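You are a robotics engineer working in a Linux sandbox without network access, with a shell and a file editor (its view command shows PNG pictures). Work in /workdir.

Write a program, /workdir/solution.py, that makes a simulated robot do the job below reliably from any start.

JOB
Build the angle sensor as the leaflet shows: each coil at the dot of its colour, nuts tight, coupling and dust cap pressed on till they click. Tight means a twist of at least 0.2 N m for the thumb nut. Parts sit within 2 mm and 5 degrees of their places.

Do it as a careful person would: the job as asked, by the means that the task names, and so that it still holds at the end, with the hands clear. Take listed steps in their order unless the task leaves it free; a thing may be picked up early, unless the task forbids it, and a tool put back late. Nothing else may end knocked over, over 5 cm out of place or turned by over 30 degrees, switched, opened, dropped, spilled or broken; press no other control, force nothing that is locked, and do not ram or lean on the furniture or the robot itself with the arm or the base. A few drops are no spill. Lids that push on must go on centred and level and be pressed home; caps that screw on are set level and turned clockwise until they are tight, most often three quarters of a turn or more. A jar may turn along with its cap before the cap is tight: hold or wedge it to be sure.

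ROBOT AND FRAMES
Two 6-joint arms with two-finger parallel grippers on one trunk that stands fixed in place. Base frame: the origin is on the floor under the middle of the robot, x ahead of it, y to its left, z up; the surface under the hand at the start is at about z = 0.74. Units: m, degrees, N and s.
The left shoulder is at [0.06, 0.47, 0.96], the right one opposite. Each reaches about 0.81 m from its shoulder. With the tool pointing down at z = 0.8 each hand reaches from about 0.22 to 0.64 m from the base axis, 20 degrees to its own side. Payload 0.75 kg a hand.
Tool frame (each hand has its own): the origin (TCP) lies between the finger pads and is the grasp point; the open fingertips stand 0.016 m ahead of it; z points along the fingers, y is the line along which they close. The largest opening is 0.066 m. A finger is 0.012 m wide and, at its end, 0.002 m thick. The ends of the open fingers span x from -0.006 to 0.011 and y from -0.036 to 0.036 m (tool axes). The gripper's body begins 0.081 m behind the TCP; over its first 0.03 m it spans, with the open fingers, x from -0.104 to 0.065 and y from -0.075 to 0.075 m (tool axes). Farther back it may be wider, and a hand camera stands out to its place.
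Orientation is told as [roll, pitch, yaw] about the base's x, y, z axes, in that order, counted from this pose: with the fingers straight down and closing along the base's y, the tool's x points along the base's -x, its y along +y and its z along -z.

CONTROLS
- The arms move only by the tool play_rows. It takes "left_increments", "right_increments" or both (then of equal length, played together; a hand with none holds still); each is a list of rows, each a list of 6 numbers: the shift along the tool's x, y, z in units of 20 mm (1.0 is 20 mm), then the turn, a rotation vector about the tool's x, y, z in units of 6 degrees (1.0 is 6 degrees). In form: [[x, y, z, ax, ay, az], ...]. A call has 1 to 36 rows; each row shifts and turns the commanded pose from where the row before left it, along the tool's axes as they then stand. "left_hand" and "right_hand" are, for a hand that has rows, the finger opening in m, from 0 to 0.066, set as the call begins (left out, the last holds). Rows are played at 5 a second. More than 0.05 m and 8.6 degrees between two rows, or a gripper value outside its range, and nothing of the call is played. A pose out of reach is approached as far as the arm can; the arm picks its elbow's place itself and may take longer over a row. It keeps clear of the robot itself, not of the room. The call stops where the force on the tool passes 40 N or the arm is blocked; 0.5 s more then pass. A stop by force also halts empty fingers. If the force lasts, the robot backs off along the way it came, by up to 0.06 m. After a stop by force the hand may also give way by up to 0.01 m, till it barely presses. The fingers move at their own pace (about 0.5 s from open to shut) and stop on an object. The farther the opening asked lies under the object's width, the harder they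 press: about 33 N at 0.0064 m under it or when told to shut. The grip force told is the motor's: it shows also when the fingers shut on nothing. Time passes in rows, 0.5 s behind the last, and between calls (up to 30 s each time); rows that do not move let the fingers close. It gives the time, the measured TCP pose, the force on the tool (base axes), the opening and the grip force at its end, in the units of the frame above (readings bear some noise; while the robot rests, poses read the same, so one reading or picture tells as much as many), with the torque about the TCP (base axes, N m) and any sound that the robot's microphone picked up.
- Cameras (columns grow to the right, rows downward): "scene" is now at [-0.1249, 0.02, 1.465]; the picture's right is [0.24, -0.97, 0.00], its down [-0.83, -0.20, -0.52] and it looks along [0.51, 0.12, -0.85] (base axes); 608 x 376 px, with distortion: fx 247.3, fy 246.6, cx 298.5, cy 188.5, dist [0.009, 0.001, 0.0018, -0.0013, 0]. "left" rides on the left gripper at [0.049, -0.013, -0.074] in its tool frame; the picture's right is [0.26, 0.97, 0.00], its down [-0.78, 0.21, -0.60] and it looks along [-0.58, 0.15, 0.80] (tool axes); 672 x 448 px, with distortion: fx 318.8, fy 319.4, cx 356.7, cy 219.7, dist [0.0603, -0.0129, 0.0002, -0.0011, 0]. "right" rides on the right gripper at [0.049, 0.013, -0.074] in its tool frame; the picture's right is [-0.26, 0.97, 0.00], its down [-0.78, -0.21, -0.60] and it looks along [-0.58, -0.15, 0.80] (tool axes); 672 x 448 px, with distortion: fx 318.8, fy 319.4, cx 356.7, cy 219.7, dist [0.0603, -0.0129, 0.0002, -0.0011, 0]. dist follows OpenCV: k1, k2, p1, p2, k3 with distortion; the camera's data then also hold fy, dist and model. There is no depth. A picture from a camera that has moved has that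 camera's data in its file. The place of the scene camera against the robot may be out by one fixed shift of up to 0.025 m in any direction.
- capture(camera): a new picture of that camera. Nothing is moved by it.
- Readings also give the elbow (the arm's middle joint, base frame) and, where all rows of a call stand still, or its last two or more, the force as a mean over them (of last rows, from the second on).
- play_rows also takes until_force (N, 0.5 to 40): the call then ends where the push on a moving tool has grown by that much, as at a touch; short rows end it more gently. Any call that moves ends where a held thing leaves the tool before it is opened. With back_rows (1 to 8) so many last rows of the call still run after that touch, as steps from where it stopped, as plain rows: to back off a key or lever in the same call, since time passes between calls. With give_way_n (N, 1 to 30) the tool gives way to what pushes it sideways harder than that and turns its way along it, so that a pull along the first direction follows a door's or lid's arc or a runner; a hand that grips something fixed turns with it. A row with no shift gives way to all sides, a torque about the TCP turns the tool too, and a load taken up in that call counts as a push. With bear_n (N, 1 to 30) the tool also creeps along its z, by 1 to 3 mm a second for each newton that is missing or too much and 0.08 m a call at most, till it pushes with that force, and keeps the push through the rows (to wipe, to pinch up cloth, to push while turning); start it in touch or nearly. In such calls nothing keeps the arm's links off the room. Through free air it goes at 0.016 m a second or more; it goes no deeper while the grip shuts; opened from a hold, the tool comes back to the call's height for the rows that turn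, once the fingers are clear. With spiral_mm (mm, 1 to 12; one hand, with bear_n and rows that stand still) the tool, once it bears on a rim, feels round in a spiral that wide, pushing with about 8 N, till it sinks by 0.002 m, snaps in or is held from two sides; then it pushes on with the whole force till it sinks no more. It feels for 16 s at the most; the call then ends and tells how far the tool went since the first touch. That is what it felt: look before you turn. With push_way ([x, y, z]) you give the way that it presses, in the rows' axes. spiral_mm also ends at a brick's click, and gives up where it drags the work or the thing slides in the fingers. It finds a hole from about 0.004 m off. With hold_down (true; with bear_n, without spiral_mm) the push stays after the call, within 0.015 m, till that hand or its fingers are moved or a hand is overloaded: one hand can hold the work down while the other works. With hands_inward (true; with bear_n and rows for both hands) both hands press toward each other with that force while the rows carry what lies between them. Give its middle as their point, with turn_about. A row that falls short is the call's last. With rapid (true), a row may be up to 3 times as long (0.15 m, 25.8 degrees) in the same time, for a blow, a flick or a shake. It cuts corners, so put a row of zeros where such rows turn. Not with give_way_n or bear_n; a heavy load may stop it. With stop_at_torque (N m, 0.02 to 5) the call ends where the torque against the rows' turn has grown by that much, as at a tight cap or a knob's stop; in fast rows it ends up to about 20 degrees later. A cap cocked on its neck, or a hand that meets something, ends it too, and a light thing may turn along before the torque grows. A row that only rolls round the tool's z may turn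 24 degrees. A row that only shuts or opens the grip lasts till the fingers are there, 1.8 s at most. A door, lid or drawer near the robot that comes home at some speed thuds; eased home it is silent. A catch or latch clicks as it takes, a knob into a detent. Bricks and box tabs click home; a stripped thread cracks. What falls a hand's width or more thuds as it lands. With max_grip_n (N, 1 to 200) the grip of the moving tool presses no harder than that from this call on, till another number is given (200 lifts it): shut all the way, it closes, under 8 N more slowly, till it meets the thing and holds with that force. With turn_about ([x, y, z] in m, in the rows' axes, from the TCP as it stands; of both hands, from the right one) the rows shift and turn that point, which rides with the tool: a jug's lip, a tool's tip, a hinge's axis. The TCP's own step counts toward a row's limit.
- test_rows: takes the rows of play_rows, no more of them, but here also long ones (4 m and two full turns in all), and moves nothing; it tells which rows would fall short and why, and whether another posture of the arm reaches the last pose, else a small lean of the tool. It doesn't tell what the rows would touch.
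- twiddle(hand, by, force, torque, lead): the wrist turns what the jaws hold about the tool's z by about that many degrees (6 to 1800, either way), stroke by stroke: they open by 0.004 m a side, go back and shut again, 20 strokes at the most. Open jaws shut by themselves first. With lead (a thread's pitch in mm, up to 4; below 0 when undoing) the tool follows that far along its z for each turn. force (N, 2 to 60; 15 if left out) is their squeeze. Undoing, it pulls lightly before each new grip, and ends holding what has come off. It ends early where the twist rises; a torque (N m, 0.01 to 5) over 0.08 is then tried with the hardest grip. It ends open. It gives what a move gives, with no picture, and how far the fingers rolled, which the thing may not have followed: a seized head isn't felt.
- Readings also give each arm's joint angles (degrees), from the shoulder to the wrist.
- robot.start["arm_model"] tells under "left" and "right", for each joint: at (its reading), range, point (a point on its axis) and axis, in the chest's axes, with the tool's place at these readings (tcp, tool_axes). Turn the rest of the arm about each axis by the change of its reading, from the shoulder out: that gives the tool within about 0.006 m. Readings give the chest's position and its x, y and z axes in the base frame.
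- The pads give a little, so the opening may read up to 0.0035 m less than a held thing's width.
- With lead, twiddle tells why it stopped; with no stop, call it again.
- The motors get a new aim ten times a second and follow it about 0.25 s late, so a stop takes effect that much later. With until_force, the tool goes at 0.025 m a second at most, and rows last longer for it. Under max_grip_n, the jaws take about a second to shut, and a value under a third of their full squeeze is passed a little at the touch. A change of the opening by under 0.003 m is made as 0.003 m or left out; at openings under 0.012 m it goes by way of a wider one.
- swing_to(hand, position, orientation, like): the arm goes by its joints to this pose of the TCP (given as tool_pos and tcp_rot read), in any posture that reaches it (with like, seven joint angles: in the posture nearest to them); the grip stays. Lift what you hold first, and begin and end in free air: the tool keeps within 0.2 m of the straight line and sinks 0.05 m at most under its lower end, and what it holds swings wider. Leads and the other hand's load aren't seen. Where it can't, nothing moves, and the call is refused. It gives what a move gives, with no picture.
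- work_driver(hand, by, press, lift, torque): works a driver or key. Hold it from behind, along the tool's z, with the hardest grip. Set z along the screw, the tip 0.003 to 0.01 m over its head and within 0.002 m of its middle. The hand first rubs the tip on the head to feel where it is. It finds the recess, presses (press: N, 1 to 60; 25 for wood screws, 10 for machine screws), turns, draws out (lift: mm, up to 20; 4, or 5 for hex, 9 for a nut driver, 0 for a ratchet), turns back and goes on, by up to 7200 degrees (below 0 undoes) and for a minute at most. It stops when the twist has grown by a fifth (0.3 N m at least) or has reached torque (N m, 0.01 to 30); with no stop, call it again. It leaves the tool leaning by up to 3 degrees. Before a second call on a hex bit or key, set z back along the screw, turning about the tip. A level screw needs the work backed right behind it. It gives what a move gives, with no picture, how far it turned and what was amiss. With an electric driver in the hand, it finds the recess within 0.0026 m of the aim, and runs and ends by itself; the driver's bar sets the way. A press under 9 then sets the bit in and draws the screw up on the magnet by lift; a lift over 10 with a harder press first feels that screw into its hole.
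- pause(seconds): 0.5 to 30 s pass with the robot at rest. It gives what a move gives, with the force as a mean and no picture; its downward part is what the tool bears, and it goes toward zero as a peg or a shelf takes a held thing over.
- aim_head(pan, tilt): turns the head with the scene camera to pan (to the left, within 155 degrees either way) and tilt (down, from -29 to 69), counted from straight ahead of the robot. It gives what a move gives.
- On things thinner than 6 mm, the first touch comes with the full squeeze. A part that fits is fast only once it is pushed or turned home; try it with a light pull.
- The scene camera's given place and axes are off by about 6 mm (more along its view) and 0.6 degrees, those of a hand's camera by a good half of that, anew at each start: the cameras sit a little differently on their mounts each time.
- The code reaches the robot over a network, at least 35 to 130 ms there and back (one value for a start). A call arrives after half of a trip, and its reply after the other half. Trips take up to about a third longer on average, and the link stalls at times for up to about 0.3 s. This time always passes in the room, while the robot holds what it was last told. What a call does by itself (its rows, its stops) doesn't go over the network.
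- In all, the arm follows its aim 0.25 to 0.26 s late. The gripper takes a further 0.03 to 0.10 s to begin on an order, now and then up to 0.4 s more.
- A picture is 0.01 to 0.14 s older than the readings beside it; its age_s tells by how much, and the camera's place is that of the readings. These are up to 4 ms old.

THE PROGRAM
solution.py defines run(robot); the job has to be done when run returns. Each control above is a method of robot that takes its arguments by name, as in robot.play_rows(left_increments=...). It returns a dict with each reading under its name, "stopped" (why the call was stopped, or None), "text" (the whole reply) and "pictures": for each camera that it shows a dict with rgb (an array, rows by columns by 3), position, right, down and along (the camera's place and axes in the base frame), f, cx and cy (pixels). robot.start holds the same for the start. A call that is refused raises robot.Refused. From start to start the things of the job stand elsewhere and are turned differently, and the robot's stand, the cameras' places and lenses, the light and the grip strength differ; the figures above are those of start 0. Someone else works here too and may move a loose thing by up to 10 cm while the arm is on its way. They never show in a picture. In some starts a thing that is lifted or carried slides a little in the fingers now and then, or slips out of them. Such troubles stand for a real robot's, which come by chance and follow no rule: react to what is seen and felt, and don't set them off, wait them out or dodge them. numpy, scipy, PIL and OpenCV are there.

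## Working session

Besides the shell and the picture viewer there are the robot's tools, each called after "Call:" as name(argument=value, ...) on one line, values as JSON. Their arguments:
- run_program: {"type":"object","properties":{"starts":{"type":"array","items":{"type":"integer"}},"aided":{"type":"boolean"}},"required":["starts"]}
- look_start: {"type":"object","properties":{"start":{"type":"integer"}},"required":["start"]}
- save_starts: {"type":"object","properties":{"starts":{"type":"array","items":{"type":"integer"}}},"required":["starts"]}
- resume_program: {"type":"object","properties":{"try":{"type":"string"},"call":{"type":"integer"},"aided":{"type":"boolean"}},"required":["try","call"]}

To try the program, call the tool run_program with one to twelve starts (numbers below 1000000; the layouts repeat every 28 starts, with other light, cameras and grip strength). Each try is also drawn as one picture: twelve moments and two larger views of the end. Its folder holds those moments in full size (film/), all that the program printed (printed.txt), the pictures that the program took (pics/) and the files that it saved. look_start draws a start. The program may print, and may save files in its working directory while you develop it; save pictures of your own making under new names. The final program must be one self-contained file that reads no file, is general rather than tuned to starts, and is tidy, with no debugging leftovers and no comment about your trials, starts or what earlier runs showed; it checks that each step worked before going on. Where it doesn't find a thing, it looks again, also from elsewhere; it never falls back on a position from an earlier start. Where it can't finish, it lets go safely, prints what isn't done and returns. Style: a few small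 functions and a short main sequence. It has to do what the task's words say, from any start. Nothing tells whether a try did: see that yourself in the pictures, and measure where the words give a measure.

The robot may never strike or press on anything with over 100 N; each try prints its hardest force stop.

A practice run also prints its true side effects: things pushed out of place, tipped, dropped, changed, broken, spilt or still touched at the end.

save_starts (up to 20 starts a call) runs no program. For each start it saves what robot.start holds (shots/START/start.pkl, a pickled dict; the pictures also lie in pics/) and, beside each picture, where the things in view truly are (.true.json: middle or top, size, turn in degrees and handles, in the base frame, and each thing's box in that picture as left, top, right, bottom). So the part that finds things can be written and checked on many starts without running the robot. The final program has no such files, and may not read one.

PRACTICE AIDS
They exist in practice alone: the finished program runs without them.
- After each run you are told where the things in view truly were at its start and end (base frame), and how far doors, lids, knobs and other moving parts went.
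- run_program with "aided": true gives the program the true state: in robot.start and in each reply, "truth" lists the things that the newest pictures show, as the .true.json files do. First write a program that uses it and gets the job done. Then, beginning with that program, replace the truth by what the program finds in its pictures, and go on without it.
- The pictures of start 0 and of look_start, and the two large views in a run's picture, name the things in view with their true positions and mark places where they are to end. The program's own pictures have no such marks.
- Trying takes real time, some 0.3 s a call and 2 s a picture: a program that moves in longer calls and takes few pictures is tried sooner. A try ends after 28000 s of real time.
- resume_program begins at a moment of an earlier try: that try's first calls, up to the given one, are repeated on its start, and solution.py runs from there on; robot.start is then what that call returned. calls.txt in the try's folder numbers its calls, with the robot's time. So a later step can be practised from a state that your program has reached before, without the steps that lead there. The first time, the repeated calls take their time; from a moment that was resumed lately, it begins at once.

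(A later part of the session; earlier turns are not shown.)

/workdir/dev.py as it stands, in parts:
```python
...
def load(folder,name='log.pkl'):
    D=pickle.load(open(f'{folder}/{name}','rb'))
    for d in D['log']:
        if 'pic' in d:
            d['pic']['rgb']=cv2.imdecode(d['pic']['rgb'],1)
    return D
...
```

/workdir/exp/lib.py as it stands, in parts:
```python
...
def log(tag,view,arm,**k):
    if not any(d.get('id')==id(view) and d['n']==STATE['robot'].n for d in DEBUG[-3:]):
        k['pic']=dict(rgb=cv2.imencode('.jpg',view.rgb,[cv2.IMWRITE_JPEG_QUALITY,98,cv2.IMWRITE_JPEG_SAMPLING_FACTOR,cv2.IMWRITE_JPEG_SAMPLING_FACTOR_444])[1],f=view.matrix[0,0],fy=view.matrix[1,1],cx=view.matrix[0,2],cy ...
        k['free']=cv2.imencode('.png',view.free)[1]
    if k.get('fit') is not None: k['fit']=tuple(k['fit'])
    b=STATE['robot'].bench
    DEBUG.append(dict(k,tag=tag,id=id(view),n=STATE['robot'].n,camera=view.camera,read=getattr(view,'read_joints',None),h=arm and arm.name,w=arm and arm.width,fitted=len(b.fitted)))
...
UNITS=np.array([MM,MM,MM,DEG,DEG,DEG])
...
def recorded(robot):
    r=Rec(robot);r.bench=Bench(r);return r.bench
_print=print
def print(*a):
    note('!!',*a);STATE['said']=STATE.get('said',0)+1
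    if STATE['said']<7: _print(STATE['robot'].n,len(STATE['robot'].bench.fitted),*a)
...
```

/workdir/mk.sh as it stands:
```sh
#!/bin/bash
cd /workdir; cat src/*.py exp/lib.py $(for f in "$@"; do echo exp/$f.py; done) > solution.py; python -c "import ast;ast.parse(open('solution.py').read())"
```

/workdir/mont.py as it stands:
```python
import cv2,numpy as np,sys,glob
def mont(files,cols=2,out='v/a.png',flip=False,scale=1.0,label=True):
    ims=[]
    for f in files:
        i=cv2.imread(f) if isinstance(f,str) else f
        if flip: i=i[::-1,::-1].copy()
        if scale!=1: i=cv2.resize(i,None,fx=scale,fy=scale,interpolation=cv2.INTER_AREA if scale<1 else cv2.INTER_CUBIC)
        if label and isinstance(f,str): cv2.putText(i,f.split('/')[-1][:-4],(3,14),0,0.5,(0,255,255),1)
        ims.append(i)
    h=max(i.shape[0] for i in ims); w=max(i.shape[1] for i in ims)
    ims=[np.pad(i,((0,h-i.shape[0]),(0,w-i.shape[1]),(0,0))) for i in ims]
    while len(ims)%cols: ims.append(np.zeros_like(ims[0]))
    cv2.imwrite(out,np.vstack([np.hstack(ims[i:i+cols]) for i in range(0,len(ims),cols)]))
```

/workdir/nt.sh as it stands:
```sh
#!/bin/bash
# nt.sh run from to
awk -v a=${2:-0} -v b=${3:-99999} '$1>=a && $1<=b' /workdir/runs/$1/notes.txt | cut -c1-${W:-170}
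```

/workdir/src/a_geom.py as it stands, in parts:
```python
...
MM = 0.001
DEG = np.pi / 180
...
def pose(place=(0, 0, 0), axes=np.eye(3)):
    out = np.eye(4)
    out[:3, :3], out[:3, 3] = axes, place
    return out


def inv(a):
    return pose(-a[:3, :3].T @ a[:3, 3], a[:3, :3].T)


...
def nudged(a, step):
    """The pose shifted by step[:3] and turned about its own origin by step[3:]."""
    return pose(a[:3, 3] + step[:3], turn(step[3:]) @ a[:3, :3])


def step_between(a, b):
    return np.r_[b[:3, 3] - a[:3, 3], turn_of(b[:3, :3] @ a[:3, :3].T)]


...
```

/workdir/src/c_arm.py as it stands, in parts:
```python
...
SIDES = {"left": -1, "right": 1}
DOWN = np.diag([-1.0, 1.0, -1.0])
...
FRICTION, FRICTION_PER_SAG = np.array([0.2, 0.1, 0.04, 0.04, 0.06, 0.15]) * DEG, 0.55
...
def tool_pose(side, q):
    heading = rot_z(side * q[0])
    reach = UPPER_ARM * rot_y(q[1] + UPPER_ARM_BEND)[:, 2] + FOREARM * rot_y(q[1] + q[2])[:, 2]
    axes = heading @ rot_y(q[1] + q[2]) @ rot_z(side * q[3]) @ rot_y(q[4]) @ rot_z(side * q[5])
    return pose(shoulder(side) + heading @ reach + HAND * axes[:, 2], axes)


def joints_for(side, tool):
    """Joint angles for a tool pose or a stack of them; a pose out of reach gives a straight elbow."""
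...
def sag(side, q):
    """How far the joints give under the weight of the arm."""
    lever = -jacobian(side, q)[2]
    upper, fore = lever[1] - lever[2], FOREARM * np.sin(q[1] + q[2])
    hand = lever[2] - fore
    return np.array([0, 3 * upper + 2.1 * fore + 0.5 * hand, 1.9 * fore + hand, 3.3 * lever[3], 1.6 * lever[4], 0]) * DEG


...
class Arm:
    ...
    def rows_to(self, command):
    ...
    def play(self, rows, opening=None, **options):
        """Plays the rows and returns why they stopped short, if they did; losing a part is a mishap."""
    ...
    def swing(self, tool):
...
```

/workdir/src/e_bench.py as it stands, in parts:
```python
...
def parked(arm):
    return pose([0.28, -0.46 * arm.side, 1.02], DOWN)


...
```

```bash
cd /workdir && cat > t46.py <<'E'
from dev import *
D=load('runs/'+sys.argv[1]);h=sys.argv[2];side=SIDES[h]
for c in D['calls']:
    s=c.get('arms',{}).get(h)
    if s and int(sys.argv[3])<=c['n']<=int(sys.argv[4]):
        r=c['reply'];R=pose(r[h+'_tool_pos'],Rotation.from_euler('xyz',r[h+'_tcp_rot'],degrees=True).as_matrix()@DOWN);q=joints_for(side,R);g=sag(side,q)
        implied=tool_pose(side,q-g+(FRICTION+FRICTION_PER_SAG*abs(g))*s['way']);d=step_between(np.eye(4),inv(s['command'])@implied)
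        print(c['n'],s['rows'],(q/DEG).round(),'world',(step_between(s['command'],implied)/np.r_[[MM]*3,[DEG]*3]).round(1),'tool',(d/np.r_[[MM]*3,[DEG]*3]).round(1))
E
python t46.py 042_start6 right 590 632; cat > exp/e21.py <<'E'
def run(robot):
    bench=recorded(robot);rng=np.random.default_rng(1)
    for arm in bench.arms: arm.swing(parked(arm))
    arm=bench.arms[0];c=tool_pose(arm.side,np.array([-20,20,85,10,70,10])*DEG)
    for mode in range(4):
        arm.swing(c);arm.command=c=arm.command;out=[]
        for k in range(40):
            if mode==0: rows=arm.rows_to(nudged(c,rng.normal(size=6)*np.r_[[10*MM]*3,[0]*3]))
            if mode==1: rows=arm.rows_to(nudged(c,rng.normal(size=6)*np.r_[[0]*3,[3*DEG]*3]))
            if mode==2: rows=arm.rows_to(nudged(c,rng.normal(size=6)*np.r_[[10*MM]*3,[3*DEG]*3]))
            if mode==3: rows=arm.rows_to(nudged(c,np.array([.1,0,.05,0,0,.5])))+arm.rows_to(nudged(c,np.array([0,.1,.05,.3,0,-.5])))
            arm.play(rows)
            arm.play(arm.rows_to(tool_pose(arm.side,joints_for(arm.side,c)-2.5*DEG))+[[0]*6]+arm.rows_to(c));out.append(step_between(c,arm.reading)/UNITS)
            if mode==3 and k>8: break
        out=np.array(out);_print(mode,(out-out[0])[::len(out)//5].round(1).tolist(),np.diff(out,axis=0).std(0).round(2))
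    _print(robot.play_rows(left_increments=[[.123456,0,0,0.123456,0,0]])['text'][:700])
    _print(robot.test_rows(left_increments=[[.123456,0,0,0.123456,0,0],[-50,0,0,0,0,0]])['text'][:700])
E
./mk.sh e21
```

```text
598 4 [ 45.  58.  30.  15.  66. -32.] world [ 3.8  2.8  1.5  0.1  0.  -0.5] tool [-4.  -2.9  0.7  0.2 -0.1  0.5]
600 10 [25. 56. 44. -1. 69.  4.] world [ 2.7  4.1  1.5 -0.1 -0.1  0.2] tool [-4.2  2.9 -0.5  0.1 -0.  -0.2]
602 5 [25. 59. 46. -2. 66.  6.] world [-2.2  3.8 -3.7 -0.4  0.8 -0. ] tool [ 1.5  4.4  3.5  0.1  0.8 -0. ]
603 1 [25. 59. 45. -1. 66.  6.] world [ 0.   3.7  0.3 -0.1  0.4 -0.3] tool [-1.3  3.4 -0.1 -0.   0.4  0.3]
604 1 [25. 59. 46. -1. 65.  5.] world [ 0.9  2.9 -1.4  0.1  0.1 -0.5] tool [-1.6  2.4  1.6 -0.1  0.1  0.5]
605 4 [25. 62. 44. -2. 65.  5.] world [ 1.4  3.  -0.1  0.1  0.4 -0.5] tool [-2.3  2.3  0.5 -0.1  0.3  0.5]
606 1 [25. 61. 44. -2. 65.  5.] world [ 2.5  3.   1.8  0.   0.1 -0.3] tool [-3.7  1.9 -1.   0.   0.1  0.3]
607 1 [25. 62. 44. -2. 65.  5.] world [ 1.6  2.8  1.  -0.1  0.2 -0.3] tool [-2.7  2.1 -0.5  0.1  0.2  0.3]
608 1 [25. 62. 44. -2. 65.  5.] world [ 1.1  2.6  0.9 -0.2  0.4 -0.3] tool [-2.1  2.1 -0.5  0.1  0.4  0.3]
609 5 [25. 58. 42. -1. 70.  5.] world [ 0.8  3.8 -3.6  0.   0.6 -0.2] tool [-1.1  3.3  3.9 -0.2  0.5  0.3]
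611 12 [ 23.  26. 102. -14.  50.  78.] world [ 1.9  4.8  1.2 -0.1  0.4  0. ] tool [ 2.   4.7 -1.5  0.4  0.2 -0.1]
613 5 [ 23.  32. 102. -15.  44.  80.] world [ 1.7  4.5  1.3 -0.1  0.2  0.4] tool [ 1.8  4.3 -1.7  0.1  0.1 -0.4]
614 4 [ 23.  32. 103. -15.  43.  81.] world [ 1.7  4.1  4.4  0.2 -0.3 -0.1] tool [ 0.9  4.1 -4.7 -0.3 -0.   0.2]
615 2 [ 23.  33. 102. -15.  43.  81.] world [ 2.2  4.6  1.1 -0.1  0.3  0.2] tool [ 1.7  4.7 -1.4  0.2  0.1 -0.3]
616 1 [ 23.  33. 102. -15.  43.  81.] world [2.9 5.3 1.1 0.1 0.  0.2] tool [ 1.7  5.7 -1.3 -0.1  0.1 -0.2]
617 5 [ 23.  26. 102. -14.  50.  80.] world [ 1.5  3.5 -0.4 -0.   0.2 -0.4] tool [1.7 3.5 0.2 0.2 0.1 0.3]
618 23 [  -2.   27.  116.   65.   49. -126.] world [ 2.4  5.3  3.   0.2  0.2 -0.3] tool [-6.2 -0.7  1.9  0.  -0.1  0.4]
620 4 [  -2.   33.  115.   69.   48. -131.] world [-0.6  3.7  1.4  0.2  0.4 -0.6] tool [-3.4  1.5  1.4  0.1 -0.2  0.7]
621 1 [  -1.   33.  114.   68.   49. -130.] world [-0.9  3.4  0.9  0.   0.4  0. ] tool [-2.8  1.7  1.6 -0.3  0.1  0.3]
622 4 [  -0.   36.  113.   72.   47. -133.] world [-0.3  3.8  0.4  0.2  0.5 -0.1] tool [-2.8  1.3  2.3 -0.3 -0.1  0.5]
623 1 [  -0.   36.  113.   72.   47. -133.] world [ 0.9  3.8  0.5  0.2  0.3 -0.5] tool [-3.1  0.1  2.5  0.1 -0.1  0.6]
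624 6 [  -0.   28.  114.   65.   49. -124.] world [ 1.4  4.1 -0.4 -0.1 -0.   0. ] tool [-2.7 -0.3  3.3  0.   0.1 -0. ]
626 17 [53. 65. 28. -9. 45. 14.] world [-2.3  5.3 -4.2 -0.4  0.8  0.5] tool [ 1.8  5.4  4.3 -0.5  0.9 -0.1]
627 1 [ 53.  63.  30. -11.  42.  16.] world [ 4.4  2.2 -3.8 -0.7  0.3 -0.3] tool [-0.2 -1.4  6.   0.4  0.7 -0. ]
629 6 [ 53.  63.  31. -10.  41.  16.] world [ 3.2  2.9 -3.5 -0.3  0.4 -0.3] tool [-0.1 -0.1  5.6  0.1  0.5  0.2]
630 2 [ 53.  63.  32. -10.  41.  16.] world [ 1.8  3.3 -3.4 -0.2  0.3  0.1] tool [ 0.3  1.1  5.  -0.1  0.4  0. ]
631 2 [ 53.  63.  31. -11.  41.  16.] world [ 1.5  3.9 -0.7 -0.2  0.1  0.1] tool [-1.8  1.9  3.3 -0.   0.2 -0.1]
632 12 [ 53.  63.  34. -11.  37.  17.] world [ 1.2  4.1 -2.5 -0.1  0.1  0.2] tool [-0.6  2.1  4.4 -0.2  0.1 -0.1]
```

Call:
run_program(starts=[0])

```text
start 0: the program ran to its end; ended at 339 s after 268 calls; force stops 0; side effects: none; picture: runs/043_start0/film.png
truly, at the start (base frame, m): coil middle [0.328, 0.26, 0.759], turned 67.0 degrees; coil middle [0.262, 0.366, 0.753], turned -124.0 degrees; coil middle [0.266, 0.177, 0.759], turned -90.0 degrees; coil middle [0.418, 0.148, 0.753], turned 80.0 degrees; coil middle [0.247, 0.225, 0.753], turned 107.0 degrees; coil middle [0.317, 0.411, 0.753], turned -1.0 degrees; ball bearing middle [0.517, -0.137, 0.745], turned -89.0 degrees; ball bearing middle [0.573, -0.11, 0.745], turned 113.0 degrees; magnet shaft middle [0.578, 0.025, 0.779], turned -77.0 degrees; spacer middle [0.544, 0.114, 0.759], turned -112.0 degrees; spacer middle [0.472, -0.169, 0.759], turned 136.0 degrees; spacer middle [0.612, 0.326, 0.759], turned 155.0 degrees; round circuit board middle [0.302, -0.296, 0.763], turned -155.0 degrees; end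 plate middle [0.491, -0.318, 0.751], turned 96.0 degrees; thumb nut middle [0.273, 0.082, 0.747], turned -62.0 degrees; thumb nut middle [0.241, 0.006, 0.747], turned -85.0 degrees
truly, at the end (base frame, m): coil middle [0.328, 0.26, 0.759], turned 67.0 degrees; coil middle [0.262, 0.366, 0.753], turned -124.0 degrees; coil middle [0.266, 0.177, 0.759], turned -90.0 degrees; coil middle [0.418, 0.148, 0.753], turned 80.0 degrees; coil middle [0.247, 0.225, 0.753], turned 107.0 degrees; coil middle [0.317, 0.411, 0.753], turned -1.0 degrees; ball bearing middle [0.517, -0.137, 0.745], turned -89.0 degrees; ball bearing middle [0.573, -0.11, 0.745], turned 113.0 degrees; magnet shaft middle [0.578, 0.025, 0.779], turned -77.0 degrees; spacer middle [0.544, 0.114, 0.759], turned -112.0 degrees; spacer middle [0.472, -0.169, 0.759], turned 136.0 degrees; spacer middle [0.612, 0.326, 0.759], turned 155.0 degrees; round circuit board middle [0.302, -0.296, 0.763], turned -155.0 degrees; end plate middle [0.491, -0.318, 0.751], turned 96.0 degrees; thumb nut middle [0.273, 0.082, 0.747], turned -62.0 degrees; thumb nut middle [0.241, 0.006, 0.747], turned -85.0 degrees
0 [[0.0, 0.0, 0.0, 0.0, 0.0, 0.0], [-1.2, -0.6, 0.4, -0.1, 0.0, -0.1], [-1.7, -1.0, 1.1, -0.1, 0.1, -0.0], [-1.3, -0.9, 0.4, -0.1, 0.2, 0.2], [-2.9, -0.3, -1.4, -0.2, 0.3, 0.2]] [0.91 1.3  1.12 0.12 0.15 0.22]
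1 [[0.0, 0.0, 0.0, 0.0, 0.0, 0.0], [-1.0, -1.3, 0.3, -0.1, 0.0, -0.3], [-1.0, -0.8, -0.5, -0.3, -0.1, 0.1], [0.7, -1.6, -1.3, -0.0, -0.1, -0.3], [-0.9, -1.8, -1.0, 0.0, -0.0, -0.3]] [1.26 1.03 1.11 0.16 0.16 0.2 ]
2 [[0.0, 0.0, 0.0, 0.0, 0.0, 0.0], [-2.4, -0.4, 2.3, 0.2, 0.1, 0.0], [-0.8, 0.2, 0.2, 0.3, 0.1, 0.2], [-0.1, -1.8, 0.3, 0.3, -0.1, 0.1], [-1.4, -1.3, 0.0, 0.1, 0.1, 0.0]] [1.16 0.94 0.98 0.13 0.15 0.16]
3 [[0.0, 0.0, 0.0, 0.0, 0.0, 0.0], [0.1, -2.7, -1.1, 0.3, -0.1, 0.2], [-0.8, -0.4, -0.4, 0.2, 0.0, 0.1], [0.3, -2.3, 0.8, -0.0, -0.3, 0.3], [0.2, -2.5, -0.6, 0.1, 0.1, 0.1]] [1.1  1.16 0.98 0.14 0.23 0.12]
clock: 338.5
left_tool_pos: [0.5208, 0.606, 1.0088]
left_tcp_rot: [-13.7, -11.2, 35.3]
left_ft_force: [3.9, 1.8, 2.3]
left_wrist_torque: [0.01, 0.12, 0.03]
left_width: 0.066
left_gripper_force: 0.1
left_joint angles: [-20.8, 14.6, 0.0, 82.3, 11.3, 69.3, 10.4]
left_elbow: [0.1838, 0.5171, 1.2349]
right_tool_pos: [0.2801, -0.4599, 1.0203]
right_tcp_rot: [0.0, 0.2, -0.3]
right_ft_force: [4.3, 1.7, 2.6]
right_wrist_torque: [-0.01, 0.06, -0.07]
right_width: 0.066
right_gripper_force: 0.1
right_joint angles: [2.6, -25.7, 0.0, 122.6, 0.0, 83.4, 2.8]
right_elbow: [-0.0161, -0.4731, 1.2561]
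left joints allow a turn about the tool's z of: [180.0, -160.0]
chest position: [0.0, 0.0001, 0.9601]
chest axe
left hand would fall short: row 2 (row 2: the arm is stretched; short by 0.877 m and 0.0 degrees; no clear posture reaches the last pose from here)
```

```bash
cd /workdir && cat > exp/e21.py <<'E'
def run(robot):
    bench=recorded(robot);rng=np.random.default_rng(1)
    for arm in bench.arms: arm.swing(parked(arm))
    arm=bench.arms[0];c=pose([.42,.47,1.0],DOWN)
    def probe():
        out=[]
        for k in range(3):
            arm.play([[1,1,-1,0,0,.5],[0]*6,[0,0,0,0,0,-.5],[-.5,-.5,.5,0,0,0],[-.25,-.25,.25,0,0,0],[-.25,-.25,.25,0,0,0]]);out.append(step_between(c,arm.reading)/UNITS)
        return np.array(out)
    for axis in (1,4):
      for v,rows,calls in ((.004,1,40),(.004,20,2),(.01,1,40),(.014,1,40),(.02,1,40),(.03,1,40),(.014,20,2)):
        arm.swing(c);a=probe()
        for k in range(calls): arm.play([(np.eye(6)[axis]*v).tolist()]*rows)
        b=probe();_print(axis,v,rows,calls,'want',round(v*rows*calls*(20 if axis<3 else 6),2),(b.mean(0)-a.mean(0)).round(1).tolist(),np.ptp(b,axis=0).round(1).tolist())
E
./mk.sh e21
```

```text
(no output)
```

Call:
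run_program(starts=[0])

```text
start 0: the program ran to its end; ended at 504 s after 508 calls; force stops 0; side effects: none; picture: runs/044_start0/film.png
truly, at the start (base frame, m): coil middle [0.328, 0.26, 0.759], turned 67.0 degrees; coil middle [0.262, 0.366, 0.753], turned -124.0 degrees; coil middle [0.266, 0.177, 0.759], turned -90.0 degrees; coil middle [0.418, 0.148, 0.753], turned 80.0 degrees; coil middle [0.247, 0.225, 0.753], turned 107.0 degrees; coil middle [0.317, 0.411, 0.753], turned -1.0 degrees; ball bearing middle [0.517, -0.137, 0.745], turned -89.0 degrees; ball bearing middle [0.573, -0.11, 0.745], turned 113.0 degrees; magnet shaft middle [0.578, 0.025, 0.779], turned -77.0 degrees; spacer middle [0.544, 0.114, 0.759], turned -112.0 degrees; spacer middle [0.472, -0.169, 0.759], turned 136.0 degrees; spacer middle [0.612, 0.326, 0.759], turned 155.0 degrees; round circuit board middle [0.302, -0.296, 0.763], turned -155.0 degrees; end plate middle [0.491, -0.318, 0.751], turned 96.0 degrees; thumb nut middle [0.273, 0.082, 0.747], turned -62.0 degrees; thumb nut middle [0.241, 0.006, 0.747], turned -85.0 degrees
truly, at the end (base frame, m): coil middle [0.328, 0.26, 0.759], turned 67.0 degrees; coil middle [0.262, 0.366, 0.753], turned -124.0 degrees; coil middle [0.266, 0.177, 0.759], turned -90.0 degrees; coil middle [0.418, 0.148, 0.753], turned 80.0 degrees; coil middle [0.247, 0.225, 0.753], turned 107.0 degrees; coil middle [0.317, 0.411, 0.753], turned -1.0 degrees; ball bearing middle [0.517, -0.137, 0.745], turned -89.0 degrees; ball bearing middle [0.573, -0.11, 0.745], turned 113.0 degrees; magnet shaft middle [0.578, 0.025, 0.779], turned -77.0 degrees; spacer middle [0.544, 0.114, 0.759], turned -112.0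 degrees; spacer middle [0.472, -0.169, 0.759], turned 136.0 degrees; spacer middle [0.612, 0.326, 0.759], turned 155.0 degrees; round circuit board middle [0.302, -0.296, 0.763], turned -155.0 degrees; end plate middle [0.491, -0.318, 0.751], turned 96.0 degrees; thumb nut middle [0.273, 0.082, 0.747], turned -62.0 degrees; thumb nut middle [0.241, 0.006, 0.747], turned -85.0 degrees
1 0.004 1 40 want 3.2 [-0.3, 3.4, -0.2, 0.1, -0.1, -0.0] [0.5, 2.4, 0.4, 0.1, 0.1, 0.3]
1 0.004 20 2 want 3.2 [-1.0, 3.9, -0.6, -0.1, 0.1, 0.0] [0.1, 1.2, 0.9, 0.0, 0.3, 0.3]
1 0.01 1 40 want 8.0 [-1.1, 7.2, -0.1, -0.0, -0.1, -0.0] [1.4, 1.0, 0.8, 0.1, 0.2, 0.2]
1 0.014 1 40 want 11.2 [0.9, 11.7, 1.0, -0.1, -0.1, -0.0] [0.4, 0.6, 1.1, 0.1, 0.4, 0.4]
1 0.02 1 40 want 16.0 [-0.3, 15.9, -1.0, 0.0, 0.0, 0.0] [0.8, 1.2, 1.2, 0.2, 0.2, 0.2]
1 0.03 1 40 want 24.0 [-0.0, 23.5, 0.2, -0.1, -0.2, -0.0] [0.7, 1.5, 0.9, 0.1, 0.5, 0.3]
1 0.014 20 2 want 11.2 [0.2, 11.8, 0.2, 0.1, -0.1, 0.1] [1.0, 0.4, 1.1, 0.2, 0.5, 0.1]
4 0.004 1 40 want 0.96 [-0.1, 0.5, 0.5, -0.0, 0.8, 0.2] [0.6, 2.0, 0.9, 0.2, 0.3, 0.1]
4 0.004 20 2 want 0.96 [1.0, -0.2, -0.6, 0.0, 0.9, 0.1] [2.1, 1.1, 1.6, 0.2, 0.2, 0.1]
4 0.01 1 40 want 2.4 [0.2, 0.0, 0.5, 0.1, 2.3, -0.1] [1.3, 0.6, 0.5, 0.1, 0.3, 0.1]
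4 0.014 1 40 want 3.36 [0.0, 0.0, 0.6, 0.0, 3.2, -0.1] [1.2, 1.0, 0.3, 0.0, 0.3, 0.2]
4 0.02 1 40 want 4.8 [-0.3, 0.3, 0.0, 0.3, 4.7, -0.1] [1.1, 0.5, 1.6, 0.0, 0.4, 0.2]
4 0.03 1 40 want 7.2 [1.2, -0.4, 1.6, 0.1, 7.1, 0.0] [1.6, 1.1, 0.5, 0.0, 0.4, 0.1]
4 0.014 20 2 want 3.36 [0.5, 0.3, -0.5, 0.2, 3.3, -0.0] [0.5, 0.5, 0.5, 0.1, 0.1, 0.1]
```

```bash
cd /workdir && sed -n '1,6p;100p' runs/036_start6/calls.txt | cut -c1-300; python - <<'E'
from dev import *
import gzip
for run in ('036_start6','036_start0','036_start22'):
  for n in sorted(int(f.split('ck')[1][:-4]) for f in glob.glob(f'runs/{run}/ck*.pkl')):
    b=pickle.load(gzip.open(f'runs/{run}/ck{n}.pkl'))[3];o=[]
    for a in b['arms']:
        a=a[3];q=joints_for(a['side'],a['reading']);g=sag(a['side'],q)
        implied=tool_pose(a['side'],q-g+(FRICTION+FRICTION_PER_SAG*abs(g))*a['way']);o.append((step_between(a['command'],implied)/np.r_[[MM]*3,[DEG]*3]).round(1))
    print(run,n,*o)
E
```

```text
1 1.5 s swing_to
2 3.6 s swing_to
3 4.7 s aim_head
4 4.8 s capture
5 8.9 s play_rows
6 9.0 s capture
100 186.7 s play_rows
036_start6 80 [ 0.6 -0.3  2.1  0.1 -0.1 -0.3] [ 0.   1.4  1.8  0.1 -0.3  0.4]
036_start6 144 [ 1.2  0.7 -0.4  0.1  0.1  0.2] [-0.2  1.5  0.6  0.2 -0.2 -0.2]
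036_start6 176 [-1.2  1.   0.3 -0.1  0.3  0.1] [-0.2  1.5  0.6  0.2 -0.2 -0.2]
036_start6 197 [-0.5  0.1  0.8  0.   0.  -0.1] [-0.2  1.5  0.6  0.2 -0.2 -0.2]
036_start6 234 [ 4.2 -1.  14.1 -0.4 -1.2  0.2] [-0.2  1.5  0.6  0.2 -0.2 -0.2]
036_start6 257 [ 5.6 -2.3 15.  -0.4 -1.2  0.1] [-0.2  1.5  0.6  0.2 -0.2 -0.2]
036_start6 297 [ 3.  -1.3 13.6 -0.5 -1.2 -0.2] [-0.2  1.5  0.6  0.2 -0.2 -0.2]
036_start6 322 [ 5.  -2.  12.8 -0.9 -1.4  0.1] [-0.2  1.5  0.6  0.2 -0.2 -0.2]
036_start6 471 [ 2.3 -1.  13.7 -0.5 -1.1 -0. ] [ 3.6  5.6  2.5  0.1  0.2 -0.1]
036_start6 495 [ 4.1 -2.  15.8 -0.7 -1.5 -0. ] [ 3.6  5.6  2.5  0.1  0.2 -0.1]
036_start6 521 [ 3.5 -1.1 16.  -0.7 -1.3  0.1] [ 3.6  5.6  2.5  0.1  0.2 -0.1]
036_start6 542 [ 4.  -2.  15.  -0.8 -1.3  0.1] [ 3.6  5.6  2.5  0.1  0.2 -0.1]
036_start6 597 [ 0.3 -1.   4.4 -0.5 -1.   0.1] [ 1.7  3.9  2.4 -0.   0.2 -0.1]
036_start6 1274 [ 0.5  0.4  5.  -0.6 -1.1  0.2] [ 5.2  3.1 35.3  2.5 -2.  -0. ]
036_start0 88 [ 1.5  0.7  1.7 -0.1 -0.2  0.1] [ 0.8  1.4  1.5  0.2  0.1 -0.2]
036_start0 121 [ 1.5  0.7  1.7 -0.1 -0.2  0.1] [-0.   0.   0.3 -0.1  0.2 -0. ]
036_start0 144 [ 0.4  0.1  3.3  0.1  0.  -0.1] [ 0.3 -0.   1.6  0.  -0.1  0.3]
036_start0 165 [-0.5  0.2  2.  -0.  -0.   0. ] [ 0.3 -0.   1.6  0.  -0.1  0.3]
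036_start0 197 [ 0.2  0.1  2.1 -0.2 -0.3 -0.1] [ 0.3 -0.   1.6  0.  -0.1  0.3]
036_start0 223 [ 1.8  0.   2.2 -0.2 -0.2  0. ] [ 0.3 -0.   1.6  0.  -0.1  0.3]
036_start0 281 [-1.2  1.   1.3 -0.1 -0.  -0.2] [ 0.3 -0.   1.6  0.  -0.1  0.3]
036_start0 303 [ 0.7 -0.4  0.3  0.1 -0.2  0. ] [ 0.3 -0.   1.6  0.  -0.1  0.3]
036_start0 324 [ 1.7 -0.9  1.3 -0.5 -0.3 -0.2] [ 0.3 -0.   1.6  0.  -0.1  0.3]
036_start0 350 [ 2.4 -0.8  0.5  0.1 -0.2 -0. ] [ 1.5  0.4  3.4  0.2 -0.4 -0.1]
036_start0 374 [ 0.7 -0.5  1.8 -0.4 -0.4  0.1] [ 0.7  0.5  1.5  0.  -0.1  0.3]
036_start0 398 [ 0.1  0.3  1.6 -0.   0.   0.2] [ 0.7  0.5  1.5  0.  -0.1  0.3]
036_start0 432 [ 0.6 -1.   0.8  0.1  0.1 -0.1] [-1.5 -0.2  1.2 -0.1 -0.2  0.3]
036_start0 467 [ 0.6 -1.   0.8  0.1  0.1 -0.1] [-1.6  1.2  2.7  0.  -0.   0. ]
036_start0 515 [ 0.6 -1.   0.8  0.1  0.1 -0.1] [-0.3  0.8  1.4 -0.2  0.1  0.1]
036_start0 796 [ 7.3 -3.5  5.2 -1.7 -1.3 -1.4] [ 3.4  3.  16.   1.1 -1.1  0.2]
036_start22 87 [ 0.7 -1.   1.3  0.1 -0.1  0.1] [-1.2 -0.9 -1.1 -0.4  0.2 -0.1]
036_start22 121 [ 0.7  0.5  2.5  0.1 -0.2 -0. ] [ 0.7  0.7  1.5  0.1 -0.2 -0. ]
036_start22 143 [ 0.1  1.3  0.3  0.  -0.   0.3] [ 0.7  0.7  1.5  0.1 -0.2 -0. ]
036_start22 166 [ 0.1 -0.7  2.2 -0.2  0.   0.1] [ 0.7  0.7  1.5  0.1 -0.2 -0. ]
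036_start22 188 [-0.  -0.2  0.6  0.2  0.3 -0.1] [ 0.7  0.7  1.5  0.1 -0.2 -0. ]
036_start22 214 [ 0.3  0.5  0.1 -0.1 -0.1  0.4] [ 0.7  0.7  1.5  0.1 -0.2 -0. ]
036_start22 240 [-1.7  0.  -0.1  0.   0.2 -0. ] [ 0.7  0.7  1.5  0.1 -0.2 -0. ]
036_start22 261 [ 0.4 -0.6  2.8 -0.2 -0.1  0. ] [ 0.7  0.7  1.5  0.1 -0.2 -0. ]
036_start22 306 [ 0.3 -1.2  4.9 -0.4 -0.3  0.1] [ 0.7  0.7  1.5  0.1 -0.2 -0. ]
036_start22 331 [-0.1  0.   0.7  0.   0.2  0.1] [ 0.7  0.7  1.5  0.1 -0.2 -0. ]
036_start22 357 [ 0.6  0.1  1.3  0.2 -0.1 -0. ] [-0.9  0.3  0.3  0.1  0.1  0.1]
036_start22 384 [-0.5  0.3 -0.   0.2  0.3 -0.3] [ 2.1 -0.2  1.  -0.1 -0.1  0.2]
036_start22 413 [ 1.4  0.2  1.1  0.2  0.  -0.4] [ 0.5 -1.5  0.6  0.   0.1 -0.2]
036_start22 444 [ 1.4  0.2  1.1  0.2  0.  -0.4] [-0.9  0.3 -0.1 -0.2  0.   0.1]
036_start22 522 [-0.6  0.2 -0.1 -0.   0.   0.2] [ 1.3  1.2  0.2 -0.1 -0.2 -0.2]
036_start22 1172 [ 2.2 -4.  11.5 -0.9 -1.2 -0.1] [ 3.2  4.5  2.1 -0.3 -0.3  1. ]
```

```bash
cd /workdir && ./nt.sh 036_start22 476 790 | grep -v "sensor" | cut -c1-130; echo; ./nt.sh 036_start0 515 680 | grep -v "sensor" | cut -c1-130
```

```text
476 lean 0.81 98 [0.1,0.7,0.2,0.2,0.1,-0.0]
476 route bearing 1 left 0.48 0.0 0.16 0.32230896
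478 loose 0.81 0 [-0.6,1.0,-2.0,1.3,0.2,0.2]
483 gripped 30.7 [0.7,-0.5,-0.2]
485 held 0.7 163 [-0.6,0.1,0.8,-0.4,-2.1,0.0]
488 held 0.67 162 [0.1,0.3,0.2,-1.4,1.1,-0.1]
490  peck 0 [3.4,0.6] -0.0 dz -8.2
492 held 0.69 159 [0.2,-0.1,-0.3,0.2,1.1,-0.0]
493 shoulder 5 [0.1,0.8,12.2]
494 shoulder 5 [0.5,0.4,12.2]
495 shoulder 8 [0.4,0.5,12.1]
496 shoulder 8 [0.6,-0.0,12.1]
497 shoulder 12 [0.2,0.7,11.6]
498 shoulder 12 [0.7,0.3,11.3]
499 shoulder 16 [-0.2,0.9,10.7]
500 shoulder 16 [-0.0,0.7,10.1]
501 shoulder 20 [0.3,0.5,9.3]
502 shoulder 20 [0.3,0.6,8.5]
503 shoulder 25 [-0.2,0.8,8.0]
512 press 4 [0.9,-1.0,8.3] 
513 press 8 [-0.7,0.4,7.3] 
514 press 12 [0.2,-0.3,6.9] 
515 press 16 [-0.3,-0.1,6.0] 
516 press 20 [0.3,-0.3,4.1] 
517 press 24 [0.1,-0.4,-1.4] 
518 press 28 [0.2,-0.4,-1.4] 
522 SEATED? 0.72 180 [0.0,0.2,-0.1,0.1,0.0,-0.0] free 0.77 170 [-0.3,0.5,-0.6,1.8,1.4,-0.0] true None None
522 ===== 14 thumb nut t 860 cpu 62
522 route thumb nut 1 left 0.16 10.0 0.03 0.12594707
524 loose 0.74 0 [0.5,-1.1,-0.9,-6.0,0.2,0.2]
527 gripped 24.4 [-0.7,-0.3,-0.9]
529 held 0.62 62 [-1.8,0.3,0.4,-0.9,-3.9,0.2]
529 arc 88.0
532 held 0.61 62 [0.3,0.0,-0.4,-0.4,0.6,0.1]
536  peck 0 [0.5,-0.3] 0.0 dz -0.9
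537  peck 0 [0.3,-0.2] -0.0 dz -0.9
538  stroke 88 [1.1,-0.4,4.3] tq 0.13 [-3.6,1.5,3.7] 
539 pull 2.18
547  stroke 88 [1.3,-1.4,6.1] tq 0.12 [-7.4,4.6,0.6] 
553  stroke 88 [0.7,1.4,4.4] tq 0.11 [-11.8,9.6,-0.5] 
559  stroke 88 [0.9,0.6,5.5] tq 0.11 [-11.7,8.9,-0.4] 
564  stroke 88 [0.7,0.3,4.3] tq 0.1 [-8.5,6.8,0.1] 
569  stroke 88 [0.6,1.2,4.1] tq 0.12 [-10.3,8.6,0.8] 
574  stroke 88 [0.8,0.1,4.0] tq 0.12 [-10.3,7.3,0.1] 
580  stroke 88 [0.7,0.7,3.1] tq 0.13 [-15.2,10.4,1.1] 
587  stroke 88 [0.7,0.5,0.4] tq 0.13 [-11.5,6.9,0.5] 
593  stroke 88 [0.8,1.6,2.7] tq 0.09 [-13.4,11.0,0.4] 
600  stroke 88 [0.6,0.9,2.7] tq 0.12 [-13.1,10.2,0.5] 
607  stroke 88 [0.7,0.7,1.9] tq 0.13 [-11.6,8.7,-0.1] 
614  stroke 88 [0.2,1.7,-0.5] tq 0.13 [-13.1,8.9,-0.4] 
621  stroke 88 [0.4,1.9,-0.0] tq 0.14 [-12.5,9.3,-2.7] 
628  stroke 87 [1.0,0.6,3.0] tq 0.12 [-14.0,10.6,0.3] 
635  stroke 88 [0.3,2.4,-2.3] tq 0.1 [-12.7,9.0,-0.4] 
642  stroke 88 [0.3,0.9,-1.1] tq 0.08 [-11.8,9.2,0.1] 
649  stroke 88 [1.3,-0.8,1.4] tq 0.11 [-12.6,8.2,0.4] 
655  stroke 88 [0.7,0.7,2.3] tq 0.15 [-14.3,9.6,1.2] 
662  stroke 88 [0.5,0.6,-1.3] tq 0.13 [-11.3,8.4,0.6] 
669  stroke 87 [0.2,1.3,-3.3] tq 0.1 [-12.0,8.1,0.6] 
676  stroke 88 [0.8,0.0,-0.3] tq 0.13 [-2.6,1.2,0.3] 
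683  stroke 87 [0.4,1.4,-0.9] tq 0.29 [-5.5,3.6,-0.2] 
690  stroke 87 [0.3,2.1,-1.4] tq 0.25 [-14.1,10.1,0.3] 
696  stroke 87 [0.7,1.5,-0.9] tq 0.26 [-7.3,4.7,0.5] 
703  stroke 88 [0.2,1.7,-2.1] tq 0.31 [-13.4,10.4,-1.4] 
709  stroke 87 [0.6,0.6,-1.0] tq 0.31 [-13.5,8.9,1.0] 
716  stroke 87 [0.4,1.6,-0.3] tq 0.24 [-12.9,9.6,0.5] 
722  stroke 88 [0.7,0.7,-1.0] tq 0.27 [-7.1,4.7,0.1] 
729  stroke 87 [0.6,1.4,1.2] tq 0.3 [-12.1,8.4,0.7] 
736  stroke 87 [0.1,2.4,-1.3] tq 0.32 [-12.2,8.8,-1.0] 
743  stroke 87 [0.9,0.0,1.4] tq 0.25 [-1.5,0.8,6.8] 
750  stroke 87 [0.2,2.2,0.2] tq 0.33 [-13.8,9.7,-0.2] 
757  stroke 87 [1.0,0.3,0.0] tq 0.37 [-11.6,7.3,1.7] 
764  stroke 87 [0.7,0.5,0.7] tq 0.37 [-12.3,7.6,-0.1] 
769  stroke 87 [1.1,-0.6,0.4] tq 0.39 [-12.7,8.2,0.6] 
776  stroke 87 [-0.2,2.4,-1.0] tq 0.36 [-7.2,6.1,0.6] 
783  stroke 87 [0.3,2.0,-1.4] tq 0.38 [-12.5,9.2,0.1] 
788 SEATED? 0.59 94 [-0.0,-0.0,0.1,0.0,-0.1,-0.0] free 0.77 93 [0.2,0.1,1.2,-2.4,-2.6,0.0] true None None
788 !! The thumb nut is not in its seat yet.
788 route thumb nut 1 left 0.41 10.0 0.06 0.35124072
790 loose 0.74 0 [-1.2,-0.3,-1.0,-4.2,0.7,0.6]

515 SEATED? 0.65 173 [-0.5,-0.5,-0.3,-0.1,-0.0,-0.0] free 0.7 169 [-0.2,0.3,-1.9,1.9,0.7,-0.0] true None None
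515 ===== 14 thumb nut t 820 cpu 68
515 route thumb nut 1 left 0.62 20.0 0.19 0.42571783
518 loose 0.43 0 [-0.2,-0.7,-0.1,-2.1,-0.3,-0.0]
525 found thumb nut 0.75 [272.2,82.6,747.4] 1
525 found thumb nut 0.71 [239.5,6.7,748.0] 4
525 route thumb nut 1 left 0.59 20.0 0.16 0.42571783
528 loose 0.52 0 [-0.1,-0.9,-1.0,-1.5,1.3,-0.0]
533 gripped 24.4 [0.4,-0.9,-0.1]
535 held 0.69 65 [-0.2,-0.1,0.2,-0.1,0.7,0.1]
535 arc 100.0
538 held 0.71 66 [0.2,0.0,-0.1,0.1,0.3,-0.1]
540  peck 0 [0.8,0.7] 0.0 dz -0.4
541  peck 0 [0.8,0.8] 0.0 dz -0.4
542  peck 0 [0.8,0.7] 0.0 dz -0.4
543  peck 0 [0.5,0.0] 0.0 dz -0.4
544  stroke 99 [0.7,1.0,4.7] tq 0.1 [-8.2,8.5,4.5] 
545 pull 0.1
553  stroke 100 [1.0,2.1,2.5] tq 0.1 [-13.4,11.1,0.6] 
560  stroke 100 [1.4,4.5,-1.6] tq 0.12 [-13.0,11.8,0.6] 
566  stroke 100 [1.3,1.9,1.5] tq 0.15 [-13.6,12.8,0.9] 
573  stroke 99 [1.4,1.2,3.1] tq 0.09 [-11.6,11.3,0.0] 
580  stroke 99 [0.7,2.9,-1.2] tq 0.11 [-10.4,9.7,-0.3] 
587  stroke 100 [1.2,-0.2,7.8] tq 0.08 [-12.1,11.7,4.4] 
593  stroke 100 [1.7,2.7,2.2] tq 0.11 [-12.0,12.9,2.4] 
599  stroke 100 [1.5,2.0,2.1] tq 0.09 [-12.8,12.7,1.6] 
604  stroke 100 [1.6,2.2,2.9] tq 0.15 [-12.2,11.6,2.7] 
611  stroke 99 [1.2,1.9,1.9] tq 0.13 [-12.6,11.1,0.4] 
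618  stroke 99 [1.0,2.2,0.2] tq 0.15 [-11.4,10.4,0.0] 
625  stroke 99 [1.2,1.6,2.4] tq 0.12 [-11.2,11.6,1.4] 
631  stroke 100 [1.2,1.2,1.7] tq 0.1 [-12.9,11.0,0.3] 
638  stroke 100 [1.1,2.6,-4.0] tq 0.11 [-12.9,13.0,-0.4] 
644  stroke 100 [1.2,2.4,-0.1] tq 0.13 [-13.3,12.4,0.8] 
651  stroke 100 [1.3,-0.2,4.5] tq 0.05 [-9.1,8.7,4.5] 
658  stroke 99 [1.3,2.9,-0.5] tq 0.12 [-11.6,10.9,0.6] 
665  stroke 99 [1.0,0.1,2.2] tq 0.1 [-12.5,11.3,2.1] 
672  stroke 100 [1.0,3.4,-3.9] tq 0.14 [-11.3,10.4,-0.1] 
679  stroke 99 [0.6,0.7,-1.1] tq 0.48 [-12.7,10.6,-0.7] 
```

```bash
cd /workdir && cat > t47.py <<'E'
from dev import *
D=pickle.load(open('runs/'+sys.argv[1]+'/log.pkl','rb'));h=sys.argv[2];last=None
for c in D['calls']:
    if int(sys.argv[3])<=c['n']<=int(sys.argv[4]):
        r=c['reply'];T=[t for t in r.get('truth') or [] if 'nut' in t['name'] and t['centre'][2]>.79]
        if T and (last is None or T[0]!=last): last=T[0];print(c['n'],{k:v for k,v in last.items() if k not in('name','size','box')},r.get(h+'_wrist_torque'),r.get(h+'_gripper_force'),r.get(h+'_width'))
E
python t47.py 036_start22 left 640 790; python t47.py 036_start0 left 650 700; grep -rn "twiddle" exp/*.py | cut -c1-220
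```

```text
640 {'centre': [0.53, 0.1, 0.82], 'yaw': 51.0, 'tilt': 0, 'foot_top_z': [0.813, 0.827]} [0.01, 0.06, 0.05] 0.0 0.0337
642 {'centre': [0.53, 0.1, 0.82], 'yaw': -36.0, 'tilt': 0, 'foot_top_z': [0.813, 0.827]} [0.11, -0.31, 0.08] 31.9 0.0248
649 {'centre': [0.53, 0.1, 0.82], 'yaw': -122.0, 'tilt': 0, 'foot_top_z': [0.813, 0.827]} [0.01, -0.16, 0.11] 31.9 0.0244
655 {'centre': [0.53, 0.1, 0.819], 'yaw': 151.0, 'tilt': 0, 'foot_top_z': [0.812, 0.826]} [0.0, -0.21, 0.15] 32.0 0.0244
661 {'centre': [0.53, 0.1, 0.819], 'yaw': 150.0, 'tilt': 0, 'foot_top_z': [0.812, 0.826]} [0.4, 0.17, 0.05] 31.9 0.0244
662 {'centre': [0.53, 0.1, 0.819], 'yaw': 62.0, 'tilt': 0, 'foot_top_z': [0.812, 0.826]} [0.05, -0.05, 0.13] 32.4 0.0244
668 {'centre': [0.53, 0.1, 0.819], 'yaw': 61.0, 'tilt': 0, 'foot_top_z': [0.812, 0.826]} [-0.12, -0.06, -0.07] 31.8 0.0244
669 {'centre': [0.53, 0.1, 0.819], 'yaw': -26.0, 'tilt': 0, 'foot_top_z': [0.812, 0.826]} [0.0, -0.4, 0.1] 31.4 0.0244
675 {'centre': [0.53, 0.1, 0.819], 'yaw': -28.0, 'tilt': 0, 'foot_top_z': [0.812, 0.826]} [0.29, 0.11, -0.05] 31.6 0.0244
676 {'centre': [0.53, 0.1, 0.819], 'yaw': -115.0, 'tilt': 0, 'foot_top_z': [0.812, 0.826]} [0.05, 0.08, 0.13] 32.1 0.0244
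677 {'centre': [0.53, 0.1, 0.819], 'yaw': -116.0, 'tilt': 0, 'foot_top_z': [0.812, 0.826]} [0.0, -0.07, 0.01] 32.3 0.0244
683 {'centre': [0.53, 0.1, 0.818], 'yaw': 156.0, 'tilt': 0, 'foot_top_z': [0.811, 0.825]} [0.2, 0.11, 0.29] 31.8 0.0244
690 {'centre': [0.53, 0.1, 0.818], 'yaw': 142.0, 'tilt': 0, 'foot_top_z': [0.811, 0.825]} [0.06, -0.16, 0.25] 32.6 0.0248
696 {'centre': [0.53, 0.1, 0.818], 'yaw': 141.0, 'tilt': 0, 'foot_top_z': [0.811, 0.825]} [0.13, 0.02, 0.26] 32.4 0.0248
709 {'centre': [0.53, 0.1, 0.818], 'yaw': 140.0, 'tilt': 0, 'foot_top_z': [0.811, 0.825]} [0.08, -0.19, 0.31] 32.0 0.0248
716 {'centre': [0.53, 0.1, 0.818], 'yaw': 139.0, 'tilt': 0, 'foot_top_z': [0.811, 0.825]} [0.06, -0.22, 0.24] 31.9 0.0248
721 {'centre': [0.53, 0.1, 0.818], 'yaw': 140.0, 'tilt': 0, 'foot_top_z': [0.811, 0.825]} [-0.15, -0.13, 0.08] 31.7 0.0248
722 {'centre': [0.53, 0.1, 0.818], 'yaw': 139.0, 'tilt': 0, 'foot_top_z': [0.811, 0.825]} [0.13, 0.08, 0.27] 31.7 0.0248
729 {'centre': [0.53, 0.1, 0.818], 'yaw': 138.0, 'tilt': 0, 'foot_top_z': [0.811, 0.825]} [0.03, -0.19, 0.3] 32.1 0.0248
736 {'centre': [0.53, 0.1, 0.818], 'yaw': 137.0, 'tilt': 0, 'foot_top_z': [0.811, 0.825]} [0.09, -0.26, 0.32] 32.4 0.0248
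750 {'centre': [0.53, 0.1, 0.818], 'yaw': 136.0, 'tilt': 0, 'foot_top_z': [0.811, 0.825]} [0.03, -0.15, 0.33] 32.2 0.0248
756 {'centre': [0.53, 0.1, 0.818], 'yaw': 137.0, 'tilt': 0, 'foot_top_z': [0.811, 0.825]} [-0.07, 0.03, -0.26] 32.2 0.0248
757 {'centre': [0.53, 0.1, 0.818], 'yaw': 136.0, 'tilt': 0, 'foot_top_z': [0.811, 0.825]} [0.03, -0.11, 0.37] 31.7 0.0248
769 {'centre': [0.53, 0.1, 0.818], 'yaw': 135.0, 'tilt': 0, 'foot_top_z': [0.811, 0.825]} [0.03, -0.1, 0.39] 31.8 0.0248
776 {'centre': [0.53, 0.1, 0.818], 'yaw': 134.0, 'tilt': 0, 'foot_top_z': [0.811, 0.825]} [0.1, -0.1, 0.36] 31.6 0.0248
650 {'centre': [0.48, 0.0, 0.82], 'yaw': -112.0, 'tilt': 0, 'foot_top_z': [0.813, 0.827]} [0.38, 0.23, 0.05] 33.1 0.0246
651 {'centre': [0.48, 0.0, 0.819], 'yaw': 148.0, 'tilt': 0, 'foot_top_z': [0.812, 0.826]} [0.05, -0.01, 0.05] 32.9 0.0244
658 {'centre': [0.48, 0.0, 0.819], 'yaw': 48.0, 'tilt': 0, 'foot_top_z': [0.812, 0.826]} [0.05, -0.1, 0.12] 33.3 0.0246
659 {'centre': [0.48, 0.0, 0.819], 'yaw': 47.0, 'tilt': 0, 'foot_top_z': [0.812, 0.826]} [-0.09, -0.12, -0.04] 33.4 0.0246
664 {'centre': [0.48, 0.0, 0.819], 'yaw': 46.0, 'tilt': 0, 'foot_top_z': [0.812, 0.826]} [0.24, 0.3, -0.02] 32.8 0.0242
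665 {'centre': [0.48, 0.0, 0.819], 'yaw': -53.0, 'tilt': 0, 'foot_top_z': [0.812, 0.826]} [0.0, -0.25, 0.1] 33.4 0.0242
672 {'centre': [0.48, 0.0, 0.819], 'yaw': -151.0, 'tilt': 0, 'foot_top_z': [0.812, 0.826]} [0.06, -0.24, 0.14] 32.7 0.0246
679 {'centre': [0.48, 0.0, 0.818], 'yaw': 160.0, 'tilt': 0, 'foot_top_z': [0.811, 0.825]} [0.0, -0.1, 0.48] 32.5 0.0244
686 {'centre': [0.48, 0.0, 0.818], 'yaw': 152.0, 'tilt': 0, 'foot_top_z': [0.811, 0.825]} [-0.05, -0.11, 0.01] 23.6 0.0
```

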